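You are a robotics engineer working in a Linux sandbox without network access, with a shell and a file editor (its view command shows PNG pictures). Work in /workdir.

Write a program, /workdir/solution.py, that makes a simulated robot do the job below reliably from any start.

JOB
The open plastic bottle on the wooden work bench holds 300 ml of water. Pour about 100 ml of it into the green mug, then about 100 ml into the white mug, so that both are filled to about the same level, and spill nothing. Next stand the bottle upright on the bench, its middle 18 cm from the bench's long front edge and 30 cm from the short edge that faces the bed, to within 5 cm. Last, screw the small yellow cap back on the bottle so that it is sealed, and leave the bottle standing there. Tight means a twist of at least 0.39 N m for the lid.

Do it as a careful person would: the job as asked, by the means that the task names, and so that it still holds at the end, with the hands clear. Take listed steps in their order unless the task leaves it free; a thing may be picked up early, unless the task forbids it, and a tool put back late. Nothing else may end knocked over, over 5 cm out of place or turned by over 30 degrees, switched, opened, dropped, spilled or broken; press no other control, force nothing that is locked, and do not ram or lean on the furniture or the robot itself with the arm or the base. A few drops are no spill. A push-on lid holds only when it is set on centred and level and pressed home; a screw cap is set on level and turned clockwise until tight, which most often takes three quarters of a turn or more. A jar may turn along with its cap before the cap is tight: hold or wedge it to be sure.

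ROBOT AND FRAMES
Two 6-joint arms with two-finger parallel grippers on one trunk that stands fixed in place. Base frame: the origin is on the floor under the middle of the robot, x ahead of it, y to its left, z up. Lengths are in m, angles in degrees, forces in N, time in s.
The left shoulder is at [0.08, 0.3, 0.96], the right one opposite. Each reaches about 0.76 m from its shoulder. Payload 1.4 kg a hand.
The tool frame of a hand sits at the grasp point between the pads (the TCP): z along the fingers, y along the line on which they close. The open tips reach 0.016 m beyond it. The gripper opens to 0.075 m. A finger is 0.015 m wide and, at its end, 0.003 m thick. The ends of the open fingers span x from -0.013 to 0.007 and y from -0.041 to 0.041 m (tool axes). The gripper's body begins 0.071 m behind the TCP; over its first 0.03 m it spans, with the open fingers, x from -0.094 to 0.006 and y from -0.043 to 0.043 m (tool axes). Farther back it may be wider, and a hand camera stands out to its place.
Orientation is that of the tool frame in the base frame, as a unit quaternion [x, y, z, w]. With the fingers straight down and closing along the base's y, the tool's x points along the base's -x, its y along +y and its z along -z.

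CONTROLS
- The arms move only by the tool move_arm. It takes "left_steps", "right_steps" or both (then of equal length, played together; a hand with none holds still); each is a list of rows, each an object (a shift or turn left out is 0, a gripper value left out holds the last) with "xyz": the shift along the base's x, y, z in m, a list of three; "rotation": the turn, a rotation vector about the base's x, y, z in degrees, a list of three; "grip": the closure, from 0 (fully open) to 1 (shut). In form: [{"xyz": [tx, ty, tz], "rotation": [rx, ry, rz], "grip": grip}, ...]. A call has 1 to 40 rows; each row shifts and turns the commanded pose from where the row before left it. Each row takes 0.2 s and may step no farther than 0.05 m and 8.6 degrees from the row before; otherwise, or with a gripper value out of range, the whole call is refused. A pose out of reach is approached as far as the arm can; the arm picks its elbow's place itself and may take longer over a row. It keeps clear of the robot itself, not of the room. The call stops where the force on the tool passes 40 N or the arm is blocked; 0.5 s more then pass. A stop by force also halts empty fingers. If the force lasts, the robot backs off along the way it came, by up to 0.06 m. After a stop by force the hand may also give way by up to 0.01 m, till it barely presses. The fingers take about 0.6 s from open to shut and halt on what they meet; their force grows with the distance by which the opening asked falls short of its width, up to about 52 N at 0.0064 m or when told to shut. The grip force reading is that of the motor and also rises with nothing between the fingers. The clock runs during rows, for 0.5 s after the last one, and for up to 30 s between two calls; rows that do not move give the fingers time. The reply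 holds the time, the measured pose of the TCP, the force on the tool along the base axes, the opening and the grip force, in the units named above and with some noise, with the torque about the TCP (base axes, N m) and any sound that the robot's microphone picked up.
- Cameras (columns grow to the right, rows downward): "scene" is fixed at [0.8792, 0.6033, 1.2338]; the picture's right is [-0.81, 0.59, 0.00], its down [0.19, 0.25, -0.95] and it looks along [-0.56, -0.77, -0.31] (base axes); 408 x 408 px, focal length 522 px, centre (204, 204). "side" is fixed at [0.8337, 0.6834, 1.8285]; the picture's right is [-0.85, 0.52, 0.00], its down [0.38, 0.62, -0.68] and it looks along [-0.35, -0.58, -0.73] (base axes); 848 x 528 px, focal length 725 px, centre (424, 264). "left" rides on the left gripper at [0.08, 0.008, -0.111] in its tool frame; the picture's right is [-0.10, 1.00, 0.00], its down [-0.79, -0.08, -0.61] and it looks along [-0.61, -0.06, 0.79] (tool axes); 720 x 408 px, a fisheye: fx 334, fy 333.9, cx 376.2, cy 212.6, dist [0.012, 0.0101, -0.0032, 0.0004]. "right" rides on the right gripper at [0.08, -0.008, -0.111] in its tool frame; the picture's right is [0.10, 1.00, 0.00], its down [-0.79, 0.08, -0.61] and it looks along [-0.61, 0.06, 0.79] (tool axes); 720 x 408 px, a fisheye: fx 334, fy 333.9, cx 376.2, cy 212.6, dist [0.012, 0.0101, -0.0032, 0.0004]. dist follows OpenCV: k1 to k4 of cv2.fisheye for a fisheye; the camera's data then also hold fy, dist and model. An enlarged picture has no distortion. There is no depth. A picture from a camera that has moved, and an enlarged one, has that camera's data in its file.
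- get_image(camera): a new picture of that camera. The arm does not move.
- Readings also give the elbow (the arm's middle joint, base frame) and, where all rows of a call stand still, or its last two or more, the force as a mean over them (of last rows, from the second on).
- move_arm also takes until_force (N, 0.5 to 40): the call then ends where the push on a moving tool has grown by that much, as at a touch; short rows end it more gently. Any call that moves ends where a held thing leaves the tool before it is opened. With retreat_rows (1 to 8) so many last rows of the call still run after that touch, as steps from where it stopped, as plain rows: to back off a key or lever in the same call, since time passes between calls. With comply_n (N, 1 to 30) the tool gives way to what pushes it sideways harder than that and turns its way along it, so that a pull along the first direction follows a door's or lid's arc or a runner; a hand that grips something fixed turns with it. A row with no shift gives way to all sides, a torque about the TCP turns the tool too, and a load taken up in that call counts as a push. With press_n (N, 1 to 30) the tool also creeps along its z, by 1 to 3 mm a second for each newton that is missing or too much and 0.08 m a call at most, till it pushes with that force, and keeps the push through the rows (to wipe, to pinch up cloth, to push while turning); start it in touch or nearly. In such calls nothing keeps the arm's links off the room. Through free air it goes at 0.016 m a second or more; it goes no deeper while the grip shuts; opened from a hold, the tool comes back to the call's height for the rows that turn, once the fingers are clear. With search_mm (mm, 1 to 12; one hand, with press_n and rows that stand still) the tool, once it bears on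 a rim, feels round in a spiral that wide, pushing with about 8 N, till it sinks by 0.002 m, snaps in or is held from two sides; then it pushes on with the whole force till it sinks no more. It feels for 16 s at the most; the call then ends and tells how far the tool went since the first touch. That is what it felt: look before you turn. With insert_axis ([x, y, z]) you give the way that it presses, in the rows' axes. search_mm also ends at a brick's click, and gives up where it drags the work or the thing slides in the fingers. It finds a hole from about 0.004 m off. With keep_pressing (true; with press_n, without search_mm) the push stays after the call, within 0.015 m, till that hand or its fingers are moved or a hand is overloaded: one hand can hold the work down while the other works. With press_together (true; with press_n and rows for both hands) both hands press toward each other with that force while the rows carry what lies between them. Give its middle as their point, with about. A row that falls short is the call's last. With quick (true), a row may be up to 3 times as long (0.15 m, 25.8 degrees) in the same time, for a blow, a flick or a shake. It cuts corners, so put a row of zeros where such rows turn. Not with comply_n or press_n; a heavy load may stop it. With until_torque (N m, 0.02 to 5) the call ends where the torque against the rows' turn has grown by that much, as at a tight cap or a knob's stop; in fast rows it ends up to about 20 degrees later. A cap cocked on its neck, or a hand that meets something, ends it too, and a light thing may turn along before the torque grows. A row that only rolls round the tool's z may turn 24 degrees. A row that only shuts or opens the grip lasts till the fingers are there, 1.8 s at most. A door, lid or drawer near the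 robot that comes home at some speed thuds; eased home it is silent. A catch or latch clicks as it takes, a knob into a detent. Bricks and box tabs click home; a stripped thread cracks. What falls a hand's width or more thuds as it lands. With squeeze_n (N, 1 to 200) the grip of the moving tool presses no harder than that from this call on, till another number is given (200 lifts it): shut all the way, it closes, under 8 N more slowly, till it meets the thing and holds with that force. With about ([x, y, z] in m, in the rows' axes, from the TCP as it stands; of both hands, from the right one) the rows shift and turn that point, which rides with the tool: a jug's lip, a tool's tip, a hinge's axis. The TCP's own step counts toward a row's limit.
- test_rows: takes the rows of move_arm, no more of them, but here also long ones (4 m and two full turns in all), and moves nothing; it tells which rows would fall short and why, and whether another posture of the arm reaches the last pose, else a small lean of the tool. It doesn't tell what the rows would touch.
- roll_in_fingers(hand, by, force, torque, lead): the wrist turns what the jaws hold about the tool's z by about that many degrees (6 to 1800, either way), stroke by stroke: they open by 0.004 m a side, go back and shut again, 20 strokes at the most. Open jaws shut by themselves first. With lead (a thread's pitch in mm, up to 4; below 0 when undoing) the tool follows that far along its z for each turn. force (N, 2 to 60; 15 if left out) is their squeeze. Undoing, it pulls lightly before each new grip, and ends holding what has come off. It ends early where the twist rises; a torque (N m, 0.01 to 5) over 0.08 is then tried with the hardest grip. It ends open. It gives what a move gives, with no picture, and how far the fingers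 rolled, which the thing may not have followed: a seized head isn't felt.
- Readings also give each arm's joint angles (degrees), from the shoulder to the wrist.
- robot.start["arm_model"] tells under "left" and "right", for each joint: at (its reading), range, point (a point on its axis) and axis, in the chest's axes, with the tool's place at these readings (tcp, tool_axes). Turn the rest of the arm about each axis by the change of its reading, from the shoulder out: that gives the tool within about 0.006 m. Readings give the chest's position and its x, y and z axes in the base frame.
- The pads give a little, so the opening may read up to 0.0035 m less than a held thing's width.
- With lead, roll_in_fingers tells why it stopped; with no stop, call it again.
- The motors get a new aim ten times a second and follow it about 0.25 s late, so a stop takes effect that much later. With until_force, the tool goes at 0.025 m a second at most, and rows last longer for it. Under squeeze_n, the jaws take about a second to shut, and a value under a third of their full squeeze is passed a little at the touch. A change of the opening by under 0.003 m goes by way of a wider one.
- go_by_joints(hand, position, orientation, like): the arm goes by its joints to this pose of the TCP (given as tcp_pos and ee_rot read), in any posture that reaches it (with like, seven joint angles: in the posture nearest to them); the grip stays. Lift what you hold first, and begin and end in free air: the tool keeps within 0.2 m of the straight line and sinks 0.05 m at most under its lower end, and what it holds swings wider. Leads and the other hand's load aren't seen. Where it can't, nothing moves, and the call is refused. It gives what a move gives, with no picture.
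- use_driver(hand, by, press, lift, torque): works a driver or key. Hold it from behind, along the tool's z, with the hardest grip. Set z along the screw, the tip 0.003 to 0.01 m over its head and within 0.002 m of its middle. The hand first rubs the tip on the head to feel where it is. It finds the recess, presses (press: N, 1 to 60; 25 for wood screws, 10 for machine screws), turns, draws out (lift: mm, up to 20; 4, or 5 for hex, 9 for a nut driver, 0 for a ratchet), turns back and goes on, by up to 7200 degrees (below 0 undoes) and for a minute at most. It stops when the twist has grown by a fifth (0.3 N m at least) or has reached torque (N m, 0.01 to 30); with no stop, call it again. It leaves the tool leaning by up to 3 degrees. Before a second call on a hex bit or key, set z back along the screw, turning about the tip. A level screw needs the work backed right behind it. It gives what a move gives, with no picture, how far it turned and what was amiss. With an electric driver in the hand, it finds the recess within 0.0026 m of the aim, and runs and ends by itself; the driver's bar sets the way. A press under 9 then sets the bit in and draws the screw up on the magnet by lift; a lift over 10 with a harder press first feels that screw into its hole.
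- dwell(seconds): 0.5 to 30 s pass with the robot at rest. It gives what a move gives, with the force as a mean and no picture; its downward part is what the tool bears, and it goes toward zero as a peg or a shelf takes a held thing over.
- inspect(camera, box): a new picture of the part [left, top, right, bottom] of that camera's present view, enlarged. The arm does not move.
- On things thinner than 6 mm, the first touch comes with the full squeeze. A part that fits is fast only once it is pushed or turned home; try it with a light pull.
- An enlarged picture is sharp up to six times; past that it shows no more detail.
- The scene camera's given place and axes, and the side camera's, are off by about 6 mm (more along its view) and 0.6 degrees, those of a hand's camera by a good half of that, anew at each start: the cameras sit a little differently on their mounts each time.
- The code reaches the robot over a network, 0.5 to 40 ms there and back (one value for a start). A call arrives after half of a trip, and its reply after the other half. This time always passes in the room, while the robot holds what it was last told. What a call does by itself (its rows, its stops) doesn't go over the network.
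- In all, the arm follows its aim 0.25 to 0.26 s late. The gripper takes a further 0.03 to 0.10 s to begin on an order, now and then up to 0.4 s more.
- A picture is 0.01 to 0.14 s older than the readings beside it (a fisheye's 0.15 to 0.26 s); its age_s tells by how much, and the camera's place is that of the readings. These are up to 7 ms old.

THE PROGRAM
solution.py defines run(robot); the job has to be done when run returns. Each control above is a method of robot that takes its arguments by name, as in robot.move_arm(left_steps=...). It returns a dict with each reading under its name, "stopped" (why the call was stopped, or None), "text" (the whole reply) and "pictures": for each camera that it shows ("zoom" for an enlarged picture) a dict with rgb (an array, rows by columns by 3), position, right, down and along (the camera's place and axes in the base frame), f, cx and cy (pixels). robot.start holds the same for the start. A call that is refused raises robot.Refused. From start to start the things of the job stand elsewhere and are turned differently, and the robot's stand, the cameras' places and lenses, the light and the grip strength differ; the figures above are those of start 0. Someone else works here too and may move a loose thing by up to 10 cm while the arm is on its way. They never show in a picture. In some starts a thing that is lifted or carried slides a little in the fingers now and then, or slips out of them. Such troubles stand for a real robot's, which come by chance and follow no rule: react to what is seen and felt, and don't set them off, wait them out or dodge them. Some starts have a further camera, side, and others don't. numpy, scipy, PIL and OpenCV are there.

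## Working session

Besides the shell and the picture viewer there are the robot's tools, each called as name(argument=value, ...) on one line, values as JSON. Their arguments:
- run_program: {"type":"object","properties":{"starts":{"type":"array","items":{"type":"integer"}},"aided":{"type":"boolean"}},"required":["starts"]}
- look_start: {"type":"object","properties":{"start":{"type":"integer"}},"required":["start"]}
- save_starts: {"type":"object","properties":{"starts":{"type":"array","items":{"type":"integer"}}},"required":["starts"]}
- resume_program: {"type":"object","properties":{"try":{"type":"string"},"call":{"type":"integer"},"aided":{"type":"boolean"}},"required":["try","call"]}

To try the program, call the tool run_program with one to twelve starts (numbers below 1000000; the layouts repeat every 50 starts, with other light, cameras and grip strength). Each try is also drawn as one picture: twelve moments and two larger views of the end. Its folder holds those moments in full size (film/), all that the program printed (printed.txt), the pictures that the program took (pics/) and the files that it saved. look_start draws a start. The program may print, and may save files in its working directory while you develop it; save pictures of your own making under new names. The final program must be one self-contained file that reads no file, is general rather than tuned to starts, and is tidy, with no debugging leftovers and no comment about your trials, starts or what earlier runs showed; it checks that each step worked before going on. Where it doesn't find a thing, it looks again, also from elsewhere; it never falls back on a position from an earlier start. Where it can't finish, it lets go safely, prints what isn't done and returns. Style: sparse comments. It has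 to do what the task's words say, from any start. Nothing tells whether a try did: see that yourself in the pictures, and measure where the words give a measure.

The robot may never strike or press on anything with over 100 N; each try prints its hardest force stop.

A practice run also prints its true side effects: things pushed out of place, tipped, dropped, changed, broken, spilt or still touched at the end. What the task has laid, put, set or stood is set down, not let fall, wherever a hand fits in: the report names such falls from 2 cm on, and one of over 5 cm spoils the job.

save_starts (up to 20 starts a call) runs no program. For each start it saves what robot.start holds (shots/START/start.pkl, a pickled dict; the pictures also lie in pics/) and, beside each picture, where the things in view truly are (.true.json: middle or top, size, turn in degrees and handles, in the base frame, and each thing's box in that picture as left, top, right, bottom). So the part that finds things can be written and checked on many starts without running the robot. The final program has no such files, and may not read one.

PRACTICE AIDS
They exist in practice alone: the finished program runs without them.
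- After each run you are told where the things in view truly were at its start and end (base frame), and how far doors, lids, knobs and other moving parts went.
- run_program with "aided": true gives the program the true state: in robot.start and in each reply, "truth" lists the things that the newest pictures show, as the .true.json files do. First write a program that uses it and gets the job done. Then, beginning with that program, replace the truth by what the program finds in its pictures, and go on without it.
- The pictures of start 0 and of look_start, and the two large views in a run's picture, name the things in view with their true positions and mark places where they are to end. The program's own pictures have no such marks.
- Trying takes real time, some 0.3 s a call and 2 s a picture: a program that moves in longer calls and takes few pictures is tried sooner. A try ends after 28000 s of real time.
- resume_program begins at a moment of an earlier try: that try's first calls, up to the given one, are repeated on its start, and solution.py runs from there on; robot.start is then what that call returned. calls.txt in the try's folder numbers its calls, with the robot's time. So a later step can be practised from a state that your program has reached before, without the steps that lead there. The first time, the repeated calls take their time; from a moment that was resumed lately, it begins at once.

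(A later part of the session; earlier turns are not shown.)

```bash
cd /workdir && cat src/task.py
```

```text
# Joint angles from which each hand camera looks over the bench and at the room's straight edges.
SURVEY = {
    "left": [[-12, -26, 7, 82, 24, 24], [-75, -30, 6, 77, 48, 73], [-63, -72, 55, 38, 44, 110],
             [-24, -3, 17, 36, 36, 111], [29, 25, -42, 79, -31, 111], [40, -32, 21, 64, -21, 82],
             [40, -57, 48, 49, -59, -103], [-19, -10, 8, 69, -35, -18]],
    "right": [[59, -17, 9, 79, -34, 5], [51, -18, 22, 43, -57, -97], [97, -51, 30, 80, -71, -73],
              [-5, -57, 35, 60, -4, -75], [-16, 29, -42, 74, 18, -98], [-40, -1, 3, 63, 33, -102],
              [-12, -31, 21, 80, 41, -33], [-6, 4, 2, 81, 48, 37]]}
PORTION = 100.0
# The full bottle begins to run at about this tilt in degrees, and gives so many ml for each further one, with a lag.
FIRST_DROP, ML_PER_DEGREE, RUN_OFF_TIME = 82.7, 19.4, 4.1
AT_GOAL = 0.043
SCREWING_DIP = math.radians(42)
CAP_OPENING, CAP_SEAT = 0.05, 0.203
FIRM, TIGHT = 0.53, 0.68


class Job:
    """What the robot knows and holds, how it keeps that up to date, and how it handles the bottle."""

    def __init__(self, robot):
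        self.body = Body(robot)
        self.scene, self.planner = self.body.scene, Planner(self.body)
        self.arms = list(self.body.arms.values())
        self.survey_pictures = []
        self.poured = dict.fromkeys(MUGS, 0.0)
        self.alarms = {name: [] for name in THINGS}
        self.carrier = self.hold = self.first_hold = None
        self.closing = Closing(self)

    @property
    def free_arms(self):
        return [arm for arm in self.arms if arm not in (self.carrier, self.closing.holder, self.closing.capper)]

    def survey(self):
        """Look round, calibrate the arms and find the bench and the things; a repeat adds other views."""
        body, scene, pictures = self.body, self.scene, self.survey_pictures
        if not pictures:
            body.follow({arm: body.trace(arm, straight(arm.tool, raised(arm.tool, 0.1))) + [HOME] for arm in self.arms})
        share = 0.8 ** (len(pictures) // 18)
        for postures in [*zip(*[np.radians(SURVEY[arm.side]) for arm in self.arms]), (HOME, HOME)]:
            body.follow({arm: [HOME + share * (q - HOME)] for arm, q in zip(self.arms, postures)})
            pictures += [body.picture(arm) for arm in self.arms]
        scene.edges, scene.place = None, {}
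        scene.learn_wood(pictures)
        scene.find_yaw(pictures)
        scene.calibrate(pictures, np.geomspace(0.06, 0.003, 12))
        scene.find_edges(pictures)
        if scene.edges is None:
            raise Trouble("the bench's edges do not show")
        for name in THINGS:
            xy, score = scene.search(name, pictures)
            say(name, xy, score)  #DEV
            if score < 0.35:
                raise Trouble(f"the {name} does not show")
            scene.place[name] = xy
        scene.calibrate(pictures, np.array([12, 12, 8, 8, 5, 5, 2, 2, 2]) / 1000)
        for name in MUGS:
            scene.find_handle(name, pictures)
        say("survey", *scene.place.values(), scene.goal)  #DEV
        pictures.clear()

    def review(self, pictures, anywhere):
        """Bring the things' places up to date; return the names of those seen and of those that have moved."""
        seen, moved_things = [], []
        for name, known in list(self.scene.place.items()):
            xy = self.scene.locate(name, pictures, anywhere)
            if xy is not None:
                seen.append(name)
                if np.linalg.norm(xy - known) > 0.009:
                    self.scene.place[name] = xy
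                    self.scene.handle.pop(name, None)
                    moved_things.append(name)
        say("  review", len(self.body.robot.log), len(pictures), *[self.scene.scores[n] if n in self.scene.place else "-" for n in THINGS])  #DEV
        return seen, moved_things

    def look_again(self, *needed):
        """Look at the bench from more and more places, until the needed things show."""
        body, scene = self.body, self.scene
        pictures, doubtful = [], []
        for attempt in range(5):
            for arm in self.free_arms:
                body.go(arm, self.planner.fresh_view(arm, scene.place[doubtful[0]], pictures) if doubtful else HOME)
                pictures.append(body.picture(arm))
            seen, moved_things = self.review(pictures, attempt > 1)
            doubtful = [name for name in needed if name not in seen] + moved_things
            doubtful += [name for name in MUGS if name not in scene.handle and not attempt]
            if not doubtful:
                break
        scene.glimpsed.clear()
        for arm in self.free_arms:
            body.go_home(arm)
        for name in seen:
            if name in needed or name in set(MUGS) - set(scene.handle):
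                scene.place[name] = scene.measure(name, scene.place[name], pictures)[0]
                if name in MUGS:
                    scene.find_handle(name, pictures)
        for name in set(needed) - set(seen):
            raise Missing(name)

    def watch(self):
        """Make sure that what is held is still in the hand and that nothing has been moved."""
        if self.carrier:
            self.check_hold()
        self.closing.check_cap_held()
        pictures = [self.body.picture(arm) for arm in self.free_arms]
        for name, known in self.scene.place.items() if pictures else []:
            xy = None if name == "bottle" and self.closing.holder else self.scene.locate(name, pictures)
            if xy is not None and np.linalg.norm([known, *self.alarms[name]] - xy, axis=1).min() > 0.018:
                say("  alarm", name, xy, self.scene.scores[name])  #DEV
                self.alarms[name].append(xy)
                self.scene.glimpsed[name] = xy
                raise Missing(name)

    def travel(self, arm, path, speed=1.0):
        """Follow a path, near the things in short legs with a look after each."""
        if path is None:
            raise Trouble(f"the {arm.side} arm has no clear way")
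        while len(path) > 1:
            centres, radii = arm_balls(arm, path[0])
            gap = min((gap - radii).min() for gap in self.body.gaps_to_things(centres).values())
            covered = [np.linalg.norm(arm.tool_at(q)[:3, 3] - arm.tool_at(path[0])[:3, 3]) for q in path]
            end = next((k for k, length in enumerate(covered[:-2]) if length > max(0.055, gap - 0.05)), len(path) - 1)
            self.body.move(arm, path[1:end + 1], speed)
            path = path[end:]
            self.watch()

    def grip_bottle(self, arm, grip):
        body, bottle = self.body, standing(self.scene.place["bottle"])
        body.set_grip(arm, 0.075)
        way, path = self.planner.way_off(arm, grip, WAYS_ON)
        self.travel(arm, body.route(arm, path[-1]))
        for place, within in ((way[0], 0.004), ((0, 0), 0.002)):
            seen = sight("label", bottle, body.steady_close_up(arm, apply(bottle, 0.085 * UP), 0.058), 0.7)
            if seen is None:
                raise Missing("bottle")
            grip = standing(seen[:2, 3]) @ inverse(bottle) @ grip
            bottle, self.scene.place["bottle"] = standing(seen[:2, 3]), seen[:2, 3]
            body.line(arm, backed_off(grip, *place), 0.3, within)
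        body.set_grip(arm, 0, squeeze_n=38)
        say("grip", arm.side, arm.opening, arm.squeeze, truth(body, "water bottle"))  #DEV
        if not 0.048 < arm.opening < 0.068:
            raise Missing("bottle")

    def let_go(self, arm):
        self.body.relax(arm)
        self.body.set_grip(arm, 0.075)
        self.body.move(arm, self.planner.way_off(arm, arm.tool, WAYS_OFF)[1], 0.4)

    def take_bottle(self, arm):
        """Get the bottle into this hand, by way of the bench if the other one has it or alone reaches it."""
        other = self.body.other(arm)
        if self.carrier is arm:
            return
        if not self.carrier and not self.planner.bottle_grips(arm, self.scene.place["bottle"], CARRYING):
            self.pick_up_bottle(other)
        if self.carrier:
            near = ((other.tool @ self.hold)[:2, 3] + 2 * self.scene.goal) / 3
            self.stand_bottle(self.planner.resting_place(near, [(each, self.hold_for(each)) for each in self.arms]))
        self.pick_up_bottle(arm)

    def hold_for(self, arm):
        return squared_up(self.hold) if arm is self.carrier else CARRYING[0]

    def pick_up_bottle(self, arm):
        body, place = self.body, self.scene.place
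        grips = self.planner.bottle_grips(arm, place["bottle"], CARRYING)
        self.grip_bottle(arm, first(grips, "the bottle is out of reach"))
        self.carrier, self.hold = arm, inverse(arm.tool) @ turned(standing(place.pop("bottle")), yaw_of(arm.tool))
        self.hold[1, 3] -= apply(self.hold, GRIP_HEIGHT * UP)[1]
        self.first_hold = self.hold
        self.check_hold()
        self.first_hold = self.hold
        self.weigh_in()
        body.line(arm, raised(arm.tool, 0.02), 0.3, 0.008)
        self.check_hold()

    def weigh_in(self):
        self.carrier.held = bottle_balls(self.hold)
        self.carrier.load = (0.32 - sum(self.poured.values()) / 1000, apply(self.hold, 0.065 * UP))

    def check_hold(self):
        """Follow the bottle in the fingers; a small slide is made up for, a large one needs a new grip."""
        arm = self.carrier
        picture = self.body.close_up(arm, apply(arm.tool @ self.first_hold, 0.075 * UP), 0.058)
        hold = held_bottle(self.hold, picture) if arm.opening > 0.045 else None
        if hold is None:
            raise Slipped("the bottle does not show in the fingers")
        if np.linalg.norm(apply(hold - self.hold, [0 * UP, BOTTLE_HEIGHT * UP]), axis=1).max() > 0.003:
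            self.hold = hold
            self.weigh_in()
        slide = np.linalg.norm(apply(hold - self.first_hold, GRIP_HEIGHT * UP))
        say("  hold", len(self.body.robot.log), *picture.fit, self.hold is hold, slide, math.degrees(math.acos(min(1, hold[:3, 2] @ self.first_hold[:3, 2]))), arm.opening, apply(arm.tool @ hold, 0.1065 * UP), np.degrees(np.arccos((arm.tool @ hold)[2, 2])), truth(self.body, "water bottle"))  #DEV
        if slide > 0.012 or hold[:3, 2] @ self.first_hold[:3, 2] < math.cos(0.12):
            raise Slipped("the bottle has slipped in the fingers")

    def way_down(self, xy):
        grips = self.planner.bottle_grips(self.carrier, xy, [squared_up(self.hold)])
        return self.planner.carry(self.carrier, [raised(grip, 0.02) for grip in grips[:4]])

    def stand_bottle(self, xy):
        self.travel(self.carrier, self.way_down(xy), 0.6)
        self.put_down()

    def rescue_bottle(self):
        """Stand a bottle that is not held as it should be at the nearest place where it can be gripped anew."""
        arm = self.carrier
        bottle = arm.tool @ self.hold
        stands = bottle[2, 3] < BENCH_Z + 0.005 and bottle[2, 2] > math.cos(0.09)
        if arm.opening < 0.015 or (stands and self.planner.over_bench(bottle[:2, 3])):
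            self.put_down(upright=False)
            return
        xy = self.planner.resting_place(bottle[:2, 3], [(arm, squared_up(self.hold))])
        if bottle[2, 3] > BENCH_Z + 0.03 or np.linalg.norm(xy - bottle[:2, 3]) > 0.01:
            self.body.move(arm, self.way_down(xy), 0.5)
            with suppress(Slipped):
                self.check_hold()
        self.put_down()

    def put_down(self, upright=True):
        body, arm = self.body, self.carrier
        hold, grip = squared_up(self.hold), arm.tool
        with suppress(Blocked):
            if upright:
                grip = turned(standing(apply(arm.tool @ hold, GRIP_HEIGHT * UP)), yaw_of(arm.tool)) @ inverse(hold)
                body.line(arm, raised(grip, 0.006), 0.2, 0.003)
            for sink in np.arange(0.001, 0.03, 0.005):
                height = arm.tool[2, 3]
                arm.load = (arm.load[0] * 0.4 * upright, arm.load[1])
                body.move(arm, body.trace(arm, [raised(grip, -sink)]), 0.1)
                say("  down", sink, arm.tool[2, 3] - grip[2, 3], truth(body, "water bottle"))  #DEV
                if arm.opening < 0.015 or arm.tool[2, 3] > max(height - 0.0015, grip[2, 3] - sink + 0.003):
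                    break
        self.scene.place["bottle"] = (arm.tool @ hold)[:2, 3]
        self.carrier, arm.load, arm.held = None, NO_LOAD, NOTHING
        self.let_go(arm)
        self.look_again("bottle")
        say("stood", self.scene.place["bottle"], truth(body, "water bottle"))  #DEV

    def fill(self, name):
        planner, body = self.planner, self.body
        portion = np.mean([PORTION] + [volume for mug, volume in self.poured.items() if mug != name and volume])
        if self.poured[name] > portion - 8:
            return
        ways = [(merit + 0.08 * (arm is (self.carrier or body.arms["right"])), way) for arm in self.arms
                for merit, way in planner.pourings(arm, name, self.hold_for(arm))]
        arm = first(best_first(ways), f"there is no way to pour into the {name}")[0]
        self.take_bottle(arm)
        for _, way, view in best_first(planner.pourings(arm, name, self.hold_for(arm))):
            path = planner.carry(arm, [way.bottle(0) @ inverse(self.hold_for(arm))])
            if path:
                say("fill", name, arm.side, np.degrees([way.azimuth, way.spin]))  #DEV
                self.travel(arm, path, 0.6)
                body.go(body.other(arm), view)
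                body.robot.checkpoint("pour", (self, name, way, portion))  #DEV
                Pour(self, name, way).run(portion)
                body.go_home(body.other(arm))
                return
        raise Slipped(f"this grip gives no way to pour into the {name}")

    def off_goal(self):
        return np.linalg.norm(self.scene.place["bottle"] - self.scene.goal)

    def place_bottle(self):
        if self.carrier or self.off_goal() > AT_GOAL:
            xy = self.planner.final_place(self.scene.goal)
            arms = [arm for arm in self.arms if self.planner.bottle_grips(arm, xy, [self.hold_for(arm)])]
            self.take_bottle(self.carrier if self.carrier in arms else first(arms, "the goal is out of reach"))
            self.stand_bottle(xy)
        if self.off_goal() > AT_GOAL:
            raise Trouble("the bottle does not stand at its place")

    def recover(self, trouble):
        if self.carrier and isinstance(trouble, Slipped):
            self.rescue_bottle()
        elif self.carrier:
            self.check_hold()
        self.closing.back_off()
        for arm in self.free_arms:
            if self.body.gaps_to_things(arm.tool[None, :3, 3]).get("bottle", 1) < 0.03:
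                self.let_go(arm)
            self.body.set_grip(arm, 0.075)
        if self.free_arms:
            self.look_again(*[trouble.name] if isinstance(trouble, Missing) else [])

    def persist(self, step, *arguments):
        trouble = None
        for _ in range(3 if step == self.survey else 12):
            try:
                if trouble and step != self.survey:
                    self.recover(trouble)
< truncated lines 294-335 >
....body.close_up(self.watcher, apply(self.mug, 0.065 * UP), 0.072)
        self.mug = sight(self.name, self.mug, picture, 1.0)
        if self.mug is None or np.linalg.norm(self.mug[:2, 3] - self.way.mug) > 0.012:
            raise Missing(self.name)
        return picture, self.mug, bottle_balls(self.arm.tool @ self.job.hold)

    @property
    def brink(self):
        """The tilt at which what is left in the bottle begins to run."""
        return self.first_drop + sum(self.job.poured.values()) / ML_PER_DEGREE

    @property
    def flow(self):
        return max(self.tilt - self.brink, 0) * ML_PER_DEGREE / RUN_OFF_TIME

    def reckon(self, seconds):
        """Add what should have run in that time and correct it by the waterline; tell whether that showed."""
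        poured = self.job.poured
        poured[self.name] += self.flow * seconds
        seen = self.gauge.read(*self.look(), poured[self.name])
        say("  level", len(self.body.robot.log), self.body.reply["time"], self.tilt, math.degrees(math.acos((self.arm.tool @ self.job.hold)[2, 2])), seen, poured[self.name], self.first_drop, *self.gauge.steps, getattr(self, "miss", 0), truth(self.body, "water bottle"))  #DEV
        if seen is not None:
            self.first_drop -= (seen - poured[self.name]) / 60
            poured[self.name] += (seen - poured[self.name]) / 2
        self.job.weigh_in()
        return seen is not None

    def trickle(self, portion):
        """Tip on slowly until the water that is under way makes up the portion, then stop the flow."""
        job = self.job
        self.tip(self.brink - 1.2, 0.12)
        for count in range(80):
            before, missing = self.body.reply["time"], portion - job.poured[self.name]
            if missing < self.flow or self.first_drop > FIRST_DROP + 4:
                break
            if count % 4 == 3 and missing > 25:
                job.check_hold()
            self.tip(self.tilt + np.clip((missing - 3 * self.flow) / 90, 0.13, 0.5), 0.3)
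            self.reckon(self.body.reply["time"] - before)
        job.poured[self.name] += 0.6 * self.flow
        self.tip(self.tilt - 9, 0.8, 0.007)
        self.body.wait(1.0)

    def run(self, portion):
        job = self.job
        try:
            for tilt in (55, 73, self.brink - 5.4):
                self.look()
                self.tip(tilt, 0.5 if tilt < 75 else 0.2)
                job.check_hold()
            self.gauge = Gauge(*self.look(), job.poured[self.name])
            for _ in range(3):
                self.trickle(portion)
                source = "its waterline" if any([self.reckon(0), self.reckon(0)]) else "the bottle's tilt"
                if job.poured[self.name] > portion - 8:
                    print(f"The {self.name} holds about {job.poured[self.name]:.0f} ml, going by {source}.")
                    return
            raise Trouble(f"the {self.name} is still short of water")
        finally:
            self.tip(0, 0.5, 0.007)


class Closing:
    """One hand holds the standing bottle, while the other fetches the cap, seats it and screws it tight."""

    def __init__(self, job):
        self.job, self.body, self.scene, self.planner = job, job.body, job.scene, job.planner
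        self.holder = self.capper = None
        self.cap_hold = self.taken_from = self.cap_on = None
        self.tight = False

    def run(self):
        self.job.place_bottle()
        if self.cap_on is None:
            self.fetch_cap()
            self.body.robot.checkpoint("seat", self.job)  #DEV
            self.seat_cap()
            if len(self.stroke()) < 9:
                self.back_off()
                self.job.look_again("bottle")
        if not self.tight:
            if not self.capper:
                self.return_to_cap()
            self.screw_cap()
            self.back_off()
        self.job.look_again("bottle")
        self.job.place_bottle()

    def pull_cap(self):
        """Draw a cap that lies too far off to be gripped nearer."""
        body = self.body
        arm, start, end = first(self.planner.cap_pulls(), "the cap is out of reach")
        body.set_grip(arm, 0, squeeze_n=10)
        self.job.travel(arm, body.route(arm, arm.joints_for(raised(start, 0.04))))
        body.descend(arm, start)
        say("pull", len(body.robot.log), truth(body, "lid"))  #DEV
        with body.pressing(arm, 3.5):
            body.move(arm, body.trace(arm, straight(start, end)), 0.1)
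        body.line(arm, raised(arm.tool, 0.04), 0.2, 0.01)
        say("pulled", truth(body, "lid"))  #DEV
        body.go_home(arm)
        body.set_grip(arm, 0.075)
        self.job.look_again("cap")

    def hold_bottle(self, arm, grip):
        self.job.grip_bottle(arm, grip)
        self.holder = arm

    def fetch_cap(self):
        body = self.body
        for _ in range(3):
            if not any(self.planner.cap_grips(arm) for arm in self.job.arms):
                self.pull_cap()
        arm, (grip, *_), holding = first(self.planner.capping(self.scene.place["bottle"]), "the cap is out of reach")
        self.hold_bottle(body.other(arm), holding)
        body.set_grip(arm, 0.055)
        self.job.travel(arm, body.route(arm, arm.joints_for(backed_off(grip, 0.01, 0.05))))
        cap = standing(self.scene.place["cap"])
        cap = sight("cap", cap, body.steady_close_up(arm, apply(cap, 0.006 * UP), 0.04), 0.5)
        if cap is None:
            raise Missing("cap")
        grips = [cap_grip(cap[:3, 3], yaw_of(grip), dip) for dip in np.linspace(dip_of(grip), math.radians(35), 6)]
        grip = next((grip for grip in grips if is_bent(arm.joints_for(raised(grip, -0.008)))), grips[-1])
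        body.descend(arm, raised(grip, -0.001))
        say("descend", pose_difference(arm.tool, grip) * [57, 57, 57, 1000, 1000, 1000], np.degrees(arm.q))  #DEV
        body.set_grip(arm, 0, squeeze_n=45)
        self.capper, self.taken_from = arm, grip
        self.cap_hold = inverse(arm.tool) @ turned(cap, yaw_of(grip))
        self.cap_hold[1, 3] = 0
        say("cap", arm.side, arm.opening, self.cap_hold[:3, 3], math.degrees(dip_of(grip)), truth(body, "lid"))  #DEV
        del self.scene.place["cap"]
        arm.held = np.array([[*apply(self.cap_hold, 0.006 * UP), CAP_RADIUS]])
        body.line(arm, backed_off(grip, 0.005, 0.03), 0.3, 0.01)
        self.check_cap_held()

    def check_cap_held(self):
        arm = self.capper
        if self.cap_hold is not None and not 0.026 < arm.opening < 0.035:
            self.scene.place["cap"] = arm.tool[:2, 3]
            self.capper, self.cap_hold, arm.held = None, None, NOTHING
            raise Missing("cap")

    def lay_cap_down(self):
        body, arm = self.body, self.capper
        if self.cap_hold is not None:
            body.go(arm, arm.joints_for(backed_off(self.taken_from, 0.01, 0.05)))
            body.descend(arm, raised(self.taken_from, -0.003))
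            body.set_grip(arm, 0.055)
            self.scene.place["cap"] = (arm.tool @ self.cap_hold)[:2, 3]
            self.cap_hold, arm.held = None, NOTHING

    def neck_picture(self, bottle):
        return self.body.steady_close_up(self.capper, apply(bottle, 0.209 * UP), 0.034)

    def follow_cap(self, picture):
        """Note where the cap is held, if the picture shows that it has slid up or down."""
        cap = self.capper.tool @ self.cap_hold
        seen = sight("cap", cap, picture, 0.0) if picture.shows(picture.project(apply(cap, CAP_HEIGHT * UP))) else None
        if seen is not None and abs(seen[2, 3] - cap[2, 3]) > 0.003:
            self.cap_hold = inverse(self.capper.tool) @ raised(cap, seen[2, 3] - cap[2, 3])

    def seat_cap(self):
        """Press the cap lightly on the neck and circle, so that it finds its way over the rim."""
        body, arm, xy = self.body, self.capper, self.scene.place["bottle"]
        yaws = self.planner.stroke(arm, xy, dip_of(inverse(self.cap_hold)), self.holder.joints)
        yaw = first(yaws[len(yaws) // 2:], "there is no room at the bottle's neck")
        bottle = standing(xy)

        def over_neck(ahead, aside, height):
            offset = pose(np.eye(3), [ahead, aside, BOTTLE_HEIGHT + height])
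            return turned(bottle, yaw) @ offset @ inverse(self.cap_hold)

        body.go(arm, arm.joints_for(over_neck(0, 0, 0.035)))
        for ahead in (-0.001, -0.004, 0.0015, -0.007):
            for height, within in ((0.012, 0.004), (0.003, 0.0012)):
                self.check_cap_held()
                picture = self.neck_picture(bottle)
                self.follow_cap(picture)
                bottle = sight("ring", bottle, picture, 0.8)
                if bottle is None:
                    raise Trouble("the bottle's neck does not show")
                body.line(arm, over_neck(ahead, 0, height), 0.15, within)
            say("hover", (arm.tool @ self.cap_hold)[:3, 3], truth(body, "lid"), truth(body, "water bottle"))  #DEV
            share = np.linspace(0, 1, 40)
            spiral = circle_points(0.01 * np.minimum(share / 0.85, (1 - share) / 0.15), -0.002, 34 * share)
            with body.pressing(arm, 2.5):
                body.move(arm, body.trace(arm, [over_neck(ahead, 0, -0.002)]), 0.1)
                say("press", (arm.tool @ self.cap_hold)[:3, 3], truth(body, "lid"), truth(body, "water bottle"))  #DEV
                body.play(arm, [over_neck(*point) for point in spiral + [ahead, 0, 0]])
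                self.check_cap_held()
                picture, cap = self.neck_picture(bottle), arm.tool @ self.cap_hold
            ring = sight("ring", bottle, picture, 0.0)
            ring = bottle if ring is None else ring
            say("seat", ahead, ring[2, 3] + BOTTLE_HEIGHT - cap[2, 3], cap[:3, 3], truth(body, "lid"), truth(body, "water bottle"))  #DEV
            if cap[2, 3] < ring[2, 3] + BOTTLE_HEIGHT - 0.0045:
                self.cap_on = np.r_[(ring + cap)[:2, 3] / 2, ring[2, 3] + CAP_SEAT]
                self.cap_hold, arm.held = None, NOTHING
                return
            body.line(arm, over_neck(0, 0, 0.02), 0.15, 0.01)
        raise Trouble("the cap does not go onto the neck")

    def return_to_cap(self):
        body, xy = self.body, self.scene.place["bottle"]
        ways = [(len(yaws), (arm, grip, yaws[0])) for arm in self.job.arms
                for grip, yaws in self.planner.holding_grips(body.other(arm), xy, SCREWING_DIP)]
        arm, grip, yaw = first(best_first(ways), "there is no room to turn the cap")
        self.hold_bottle(body.other(arm), grip)
        self.capper, self.cap_on[:2] = arm, self.scene.place["bottle"]
        body.go(arm, arm.joints_for(raised(cap_grip(self.cap_on, yaw, SCREWING_DIP), 0.04)))

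    def stroke(self):
        return self.planner.stroke(self.capper, self.cap_on[:2], SCREWING_DIP, self.holder.joints)

    def twist(self):
        """The torque on the cap, as the mean of what the two wrists read about the bottle's axis."""
        about = [arm.torque[2] + np.cross(arm.tool[:3, 3] - self.cap_on, arm.force)[2]
                 for arm in (self.capper, self.holder)]
        self.about = np.array(about)  #DEV
        return (about[0] - about[1]) / 2

    def grip_cap_on_neck(self, yaw):
        body, arm = self.body, self.capper
        body.relax(arm)
        body.set_grip(arm, CAP_OPENING)
        swing = np.linspace([yaw_of(arm.tool), dip_of(arm.tool)], [yaw, SCREWING_DIP], 12)
        body.move(arm, body.trace(arm, [cap_grip(self.cap_on, *angles) for angles in swing]), 0.7)
        bottle = pose(np.eye(3), self.cap_on - CAP_SEAT * UP)
        picture = self.neck_picture(bottle)
        bottle = sight("capped neck", bottle, picture, 0.15)
        if bottle is not None:
            self.cap_on = apply(bottle, CAP_SEAT * UP)
        body.settle(arm, cap_grip(self.cap_on, yaw, SCREWING_DIP), 0.0015)
        body.set_grip(arm, 0, squeeze_n=80)
        say("  regrip", self.cap_on, arm.opening, arm.squeeze, truth(body, "lid"))  #DEV
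        if not 0.0275 < arm.opening < 0.035:
            if sight("cap", pose(np.eye(3), self.cap_on), picture, 0.0) is None:
                self.scene.place["cap"], self.cap_on = self.cap_on[:2], None
                raise Missing("cap")
            raise Trouble("the fingers have missed the cap")

    def screw_cap(self):
        """Turn the cap clockwise stroke by stroke, in smaller steps once it resists."""
        body, arm, yaws = self.body, self.capper, self.stroke()
        if len(yaws) < 4:
            raise Trouble("there is no room to turn the cap")
        spare = max(len(yaws) - 15, 0) // 2
        begin, end, firm_steps = yaws[spare], yaws[-1 - spare], 0
        for _ in range(math.ceil(math.radians(720) / (begin - end))):
            self.grip_cap_on_neck(begin)
            yaw = begin
            while yaw > end + 0.01:
                yaw = max(yaw - (0.2 if self.twist() < 0.22 and yaw < begin else 0.05), end)
                body.move(arm, body.trace(arm, [cap_grip(self.cap_on - 0.003 * UP, yaw, SCREWING_DIP)]), 0.8)
                say("  turn", _, round(math.degrees(begin - yaw)), self.twist(), self.about, arm.opening, truth(body, "lid"), truth(body, "water bottle"))  #DEV
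                firm_steps += self.twist() > FIRM
                if self.twist() > TIGHT or firm_steps > 7:
                    print(f"The cap is tight, at a twist of about {self.twist():.2f} N m.")
                    self.tight = True
                    return
        raise Trouble("the cap does not get tight")

    def back_off(self):
        """Free both hands; a cap that is still held goes back to where it was."""
        with suppress(Missing):
            self.check_cap_held()
        self.lay_cap_down()
        if self.capper:
            arm = self.capper
            self.body.relax(arm)
            self.body.set_grip(arm, CAP_OPENING)
            self.capper = None
            self.body.line(arm, backed_off(arm.tool, 0.01, 0.04), 0.3, 0.01)
            self.body.go_home(arm)
        if self.holder:
            arm, self.holder = self.holder, None
            self.job.let_go(arm)


def run(robot):
    robot = Logged(robot)  #DEV
    job = Job(robot)
    steps = [("find the things", job.survey),
             ("pour into the green mug", job.fill, "green mug"),
             ("pour into the white mug", job.fill, "white mug"),
             ("stand the bottle at its place", job.place_bottle),
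             ("screw the cap on", job.closing.run)]
    steps = [s for k, s in enumerate(steps) if k not in SKIP]  #DEV
    try:
        while steps:
            job.persist(*steps[0][1:])
            steps.pop(0)
            robot.checkpoint(f"step{5 - len(SKIP) - len(steps)}", job)  #DEV
        print(f"The bottle stands {100 * job.off_goal():.1f} cm from its place.")
    except Exception as error:
        say(__import__("traceback").format_exc())  #DEV
        print(f"Giving up: {error}. Not done: {', '.join(step[0] for step in steps)}.")
        job.give_up()
    finally:  #DEV
        robot.save()  #DEV
```

```bash
cd /workdir && sed -n 286,340p src/task.py; cat tmp/fake.py; cat dev.py
```

```text
            self.look_again(*[trouble.name] if isinstance(trouble, Missing) else [])

    def persist(self, step, *arguments):
        trouble = None
        for _ in range(3 if step == self.survey else 12):
            try:
                if trouble and step != self.survey:
                    self.recover(trouble)
                return step(*arguments)
            except Trouble as error:
                print(f"Trouble: {error}.")
                say("TROUBLE", len(self.body.robot.log), self.body.reply["time"], error)  #DEV
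                trouble = error
        raise trouble

    def give_up(self):
        with suppress(Trouble):
            if self.carrier:
                self.rescue_bottle()
        with suppress(Trouble):
            self.closing.back_off()
        for arm in self.free_arms if self.scene.edges is not None else []:
            with suppress(Trouble):
                self.body.go_home(arm)


class Pour:
    """Tips the bottle over a mug, while the other hand's camera watches the water rise."""

    def __init__(self, job, name, way):
        self.job, self.body, self.name, self.way = job, job.body, name, way
        self.arm, self.watcher = job.carrier, job.body.other(job.carrier)
        self.mug = standing(job.scene.place[name])
        self.tilt, self.drift = 0.0, np.zeros(3)
        self.gauge, self.first_drop = None, FIRST_DROP

    def tip(self, tilt, speed, lift=0.0):
        """Tip the bottle to this many degrees, and learn how far its mouth then is from where it should be."""
        hold = squared_up(self.job.hold)
        tilts = np.radians(np.linspace(self.tilt, tilt, 2 + int(abs(tilt - self.tilt) / 4))[1:])
        poses = [raised(self.way.bottle(t), lift) for t in tilts]
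        path = self.body.trace(self.arm, [moved(T @ inverse(hold), self.drift) for T in poses])
        self.body.move(self.arm, path, speed)
        self.tilt = tilt
        miss = apply(poses[-1] - self.arm.tool @ hold, BOTTLE_HEIGHT * UP)
        self.drift = np.clip(self.drift + 0.5 * (miss - miss.clip(-0.001, 0.001)), -0.02, 0.02)
        self.miss = miss  #DEV

    def look(self):
        picture = self.body.close_up(self.watcher, apply(self.mug, 0.065 * UP), 0.072)
        self.mug = sight(self.name, self.mug, picture, 1.0)
        if self.mug is None or np.linalg.norm(self.mug[:2, 3] - self.way.mug) > 0.012:
            raise Missing(self.name)
        return picture, self.mug, bottle_balls(self.arm.tool @ self.job.hold)

import json
def layout(i):
    o={}
    for f in glob.glob(f'shots/{i}/pics/*.true.json'):
        for x in json.load(open(f))['things']:
            if x['name']=='mug':
                n='green mug' if x['centre'][1]>0 else 'white mug';o[n]=np.array(x['centre'][:2])-0.019*rot_z(rad(x['yaw']))[:2,0];o[n+'h']=rad(x['yaw'])
            elif x['name']=='water bottle': o['bottle']=np.array(x['centre'][:2])
            elif x['name']=='lid': o['cap']=np.array(x['centre'][:2])
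            elif x['name']=='front of the bench': o['edges']=np.array(x['top'][:2])-[.13,.75]
    if 'edges' not in o and 'cap' in o: o['edges']=o['cap']-[.36,.38]
    if 'cap' not in o and 'edges' in o: o['cap']=o['edges']+[.36,.38]
    return o
class FakeRobot:
    start=pickle.load(open('shots/0/start.pkl','rb'))
def fake(i):
    B=Body(FakeRobot());o=layout(i);S=B.scene
    if len(o)<7: return None
    S.edges=o['edges']
    for n in THINGS: S.place[n]=o[n]
    for n in list(LOOKS)[:2]: S.handle[n]=o[n+'h']
    r=np.random.default_rng(i)
    for a in B.arms.values(): a.model[3:6]=rad(r.normal(0,2.2,3));a.q=HOME.copy()
    return B
def put(a,q): a.q=q-a.joint_error(q,a.load);a.aim=a.q.copy()
import sys,glob,pickle,os,time
os.environ.setdefault('OPENBLAS_NUM_THREADS','1')
for f in ['kin','arm','pic','find','plan','ways','see','task']:
    if os.path.exists(f'/workdir/src/{f}.py'): exec(compile(open(f'/workdir/src/{f}.py').read(),f'/workdir/src/{f}.py','exec'))
from mont import mont
np.set_printoptions(precision=3,suppress=True,linewidth=170)
rad=np.radians;deg=np.degrees
def rgb(f): return cv2.cvtColor(cv2.imread(f),cv2.COLOR_BGR2RGB)
def bgr(p): return cv2.cvtColor(p.rgb.round().astype(np.uint8),cv2.COLOR_RGB2BGR)
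def load(run,upto=None):
    L=pickle.load(open(run+'/log.pkl','rb'));s=L[0][2]
    files=sorted((f for f in glob.glob(run+'/pics/*.png') if '/000_' not in f),key=lambda f:int(os.path.basename(f).split('_')[0]))
    arms={a:Arm(a,s) for a in SIDES};P=[];n=0;truth={}
    for k,(name,kw,o) in enumerate(L):
        if 'left_tcp_pos' in o:
            for a in SIDES: arms[a].read(o)
        if len(P)<2:
          for x in o.get('truth',[]):
            key={'water bottle':'bottle','lid':'cap','front of the bench':'bench'}.get(x['name'])
            if x['name']=='mug': key='green' if x['centre'][1]>0 else 'white'
            if key:
                x=dict(x)
                if x['name']=='mug': x['xy']=np.array(x['centre'][:2])-0.019*np.array([math.cos(rad(x['yaw'])),math.sin(rad(x['yaw']))])
                elif key!='bench': x['xy']=np.array(x['centre'][:2])
                truth.setdefault(key,x)
        if name in('get_image','inspect') and 'refused' not in o:
            a=kw['camera'];d=dict(list(o['pictures'].values())[0]);d['rgb']=rgb(files[n]);n+=1
            if a in SIDES:
                p=Picture(d,arms[a],arms[OTHER[a]]);p.call=k;p.truth=o.get('truth');p.file=files[n-1];p.notes=o.get('notes',{});P.append(p)
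                if len(P)==upto: break
    return arms,P,truth,L
def circle(c,r,n=60):
    t=np.linspace(0,2*np.pi,n);return np.array(c)+r*np.c_[np.cos(t),np.sin(t),0*t]
def draw(im,p,X,col=(0,0,255),k=1):
    cv2.polylines(im,[np.clip(((p.project(X)+.5)*k-.5)*16,-1e5,1e5).round().astype(np.int32)],False,col,1,cv2.LINE_AA,4)
def rect(p,T,rs,zs,ppm=4000,grid=0.01):
    """picture rectified on the tangent-silhouette surface of a solid of revolution with pose T"""
    e=apply(inverse(T),p.eye);D=math.hypot(*e[:2]);t=np.r_[e[:2]/D,0];s=np.cross(UP,t)
    r,z=np.meshgrid(np.arange(rs[0],rs[1],1/ppm),np.arange(zs[1],zs[0],-1/ppm))
    X=(r*np.sqrt(1-(r/D)**2))[...,None]*s+(r*r/D)[...,None]*t+z[...,None]*UP
    im=sample(bgr(p),p.project(apply(T,X))).copy()
    im=(255*(im/np.percentile(im,99.5)).clip(0,1)**0.9).astype(np.uint8)
    for zz in np.arange(math.ceil(zs[0]/grid)*grid,zs[1],grid):
        y=int(round((zs[1]-zz)*ppm));cv2.line(im,(0,y),(14,y),(0,255,255));cv2.line(im,(im.shape[1]-14,y),(im.shape[1],y),(0,255,255));cv2.putText(im,f'{zz*1000:.0f}',(15,y+4),0,0.4,(0,255,255))
    for rr in np.arange(math.ceil(rs[0]/grid)*grid,rs[1],grid):
        x=int(round((rr-rs[0])*ppm));cv2.line(im,(x,0),(x,10),(0,255,255));cv2.line(im,(x,im.shape[0]-10),(x,im.shape[0]),(0,255,255));cv2.putText(im,f'{rr*1000:.0f}',(x-8,24),0,0.35,(0,255,255))
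    return im
SL=np.array([12,12,8,8,5,5,2,2,2])/1000
def calibrate(arms,P,n=18):
    Q=P[:n];S=Scene(arms);S.learn_wood(Q);S.find_yaw(Q);S.calibrate(Q,np.geomspace(0.06,0.003,12));S.find_edges(Q);S.score={}
    for k in THINGS: S.place[k],S.score[k]=S.search(k,Q)
    S.calibrate(Q,SL)
    for p in P[n:]: p.T=p.arm.camera(p)[0]
    return S
def br(im,g=1.0):
    if not isinstance(im,np.ndarray): im=bgr(im)
    return (255*(im/np.percentile(im,99.7)).clip(0,1)**g).astype(np.uint8)
def plane(p,T,o,u,v,us,vs,ppm,grid=0.01,g=0.7):
    a,b=np.meshgrid(np.arange(*us,1/ppm),np.arange(*vs,1/ppm))
    im=br(sample(bgr(p),p.project(apply(T,np.array(o)+a[...,None]*np.array(u)+b[...,None]*np.array(v)))),g)
    for y in np.arange(math.ceil(vs[0]/grid)*grid,vs[1],grid):
        Y=int(round((y-vs[0])*ppm));cv2.putText(im,f'{y*1000:.0f}',(0,Y+4),0,0.35,(0,255,255))
        for x in np.arange(math.ceil(us[0]/grid)*grid,us[1],grid):
            X=int(round((x-us[0])*ppm));cv2.circle(im,(X,Y),1,(0,255,255),-1);cv2.putText(im,f'{x*1000:.0f}',(X-10,10),0,0.33,(0,255,255))
    return im
def hcat(ims,out='tmp/m.png'):
    H=max(a.shape[0] for a in ims);im=np.hstack([np.pad(x,((0,H-x.shape[0]),(0,0),(0,0))) for x in ims])
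    if out: cv2.imwrite(out,im)
    return im
def vcat(ims,out='tmp/m.png'):
    W=max(a.shape[1] for a in ims);cv2.imwrite(out,np.vstack([np.pad(x,((0,0),(0,W-x.shape[1]),(0,0))) for x in ims]))
KEY={'green mug':'green','white mug':'white','bottle':'bottle','cap':'cap'}
def overlay(p,name,T,slack=0,k=2,im=None):
    if im is None: im=cv2.resize(br(p,0.8),None,fx=k,fy=k,interpolation=cv2.INTER_CUBIC)
    for X,N,c in contours(name,T,p):
        o,w,seen,fits=p.match(X,N,c,slack)
        for a,b,ww,se,f in zip(p.project(X),p.project(X+N*o[:,None]),w,seen,fits):
            P2=lambda a:tuple(np.clip(((a+.5)*k-.5)*16,-1e6,1e6).round().astype(int))
            cv2.circle(im,P2(a),20,(0,255,0) if f else (0,0,255) if se else (255,0,0),-1,cv2.LINE_AA,4)
            if ww>0 and not f: cv2.line(im,P2(a),P2(b),(0,255,255),1,cv2.LINE_AA,4)
    return im
def ck(f):
    exec(open('/workdir/src/devlog.py').read(),globals());return restore(open(f,'rb').read(),None)
def load2(run,arms):
    """pictures of a resumed run"""
    L=pickle.load(open(run+'/log.pkl','rb'));P=[];n=0
    files=sorted((f for f in glob.glob(run+'/pics/*.png') if '/000_' not in f),key=lambda f:int(os.path.basename(f).split('_')[0]))
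    files=files[len(files)-sum(x[0] in('get_image','inspect') and 'refused' not in x[2] for x in L):]
    for k,(name,kw,o) in enumerate(L):
        if 'left_tcp_pos' in o:
            for a in SIDES: arms[a].read(o)
        if name in('get_image','inspect') and 'refused' not in o:
            a=kw['camera'];d=dict(list(o['pictures'].values())[0]);d['rgb']=rgb(files[n]);n+=1
            p=Picture(d,arms[a],arms[OTHER[a]]);p.call=k;p.file=files[n-1];P.append(p)
    return P,L
def load3(run,calls=None):
    """pictures of a whole-task run, with the calibration of its first checkpoint"""
    job=ck(sorted(glob.glob(run+'/ck_step1_*'))[0]);arms=job.body.arms
    L=pickle.load(open(run+'/log.pkl','rb'));P={};n=0
    files=sorted((f for f in glob.glob(run+'/pics/*.png') if '/000_' not in f),key=lambda f:int(os.path.basename(f).split('_')[0]))
    for k,(name,kw,o) in enumerate(L):
        if 'left_tcp_pos' in o and name in('move_arm','dwell','start'):
            for a in SIDES: arms[a].read(o)
        for a,st in o.get('notes',{}).get('state',{}).items(): arms[a].load,arms[a].held,arms[a].play=st
        if name in('get_image','inspect') and 'refused' not in o:
            P[k]=None
    ks=list(P);files=dict(zip(ks,files[len(files)-len(ks):]));P={}
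    for k,(name,kw,o) in enumerate(L):
        if 'left_tcp_pos' in o and name in('move_arm','dwell','start'):
            for a in SIDES: arms[a].read(o)
        for a,st in o.get('notes',{}).get('state',{}).items(): arms[a].load,arms[a].held,arms[a].play=st
        if k in files and (calls is None or (calls(k,name,kw) if callable(calls) else k in calls)):
            a=kw['camera'];d=dict(list(o['pictures'].values())[0]);d['rgb']=rgb(files[k])
            p=Picture(d,arms[a],arms[OTHER[a]],o.get('notes',{}).get('depth',math.inf));p.call=k;p.file=files[k];p.truth=o.get('truth');p.notes=o.get('notes',{});P[k]=p
    return job,P,L
class LabelPrint: pass
```

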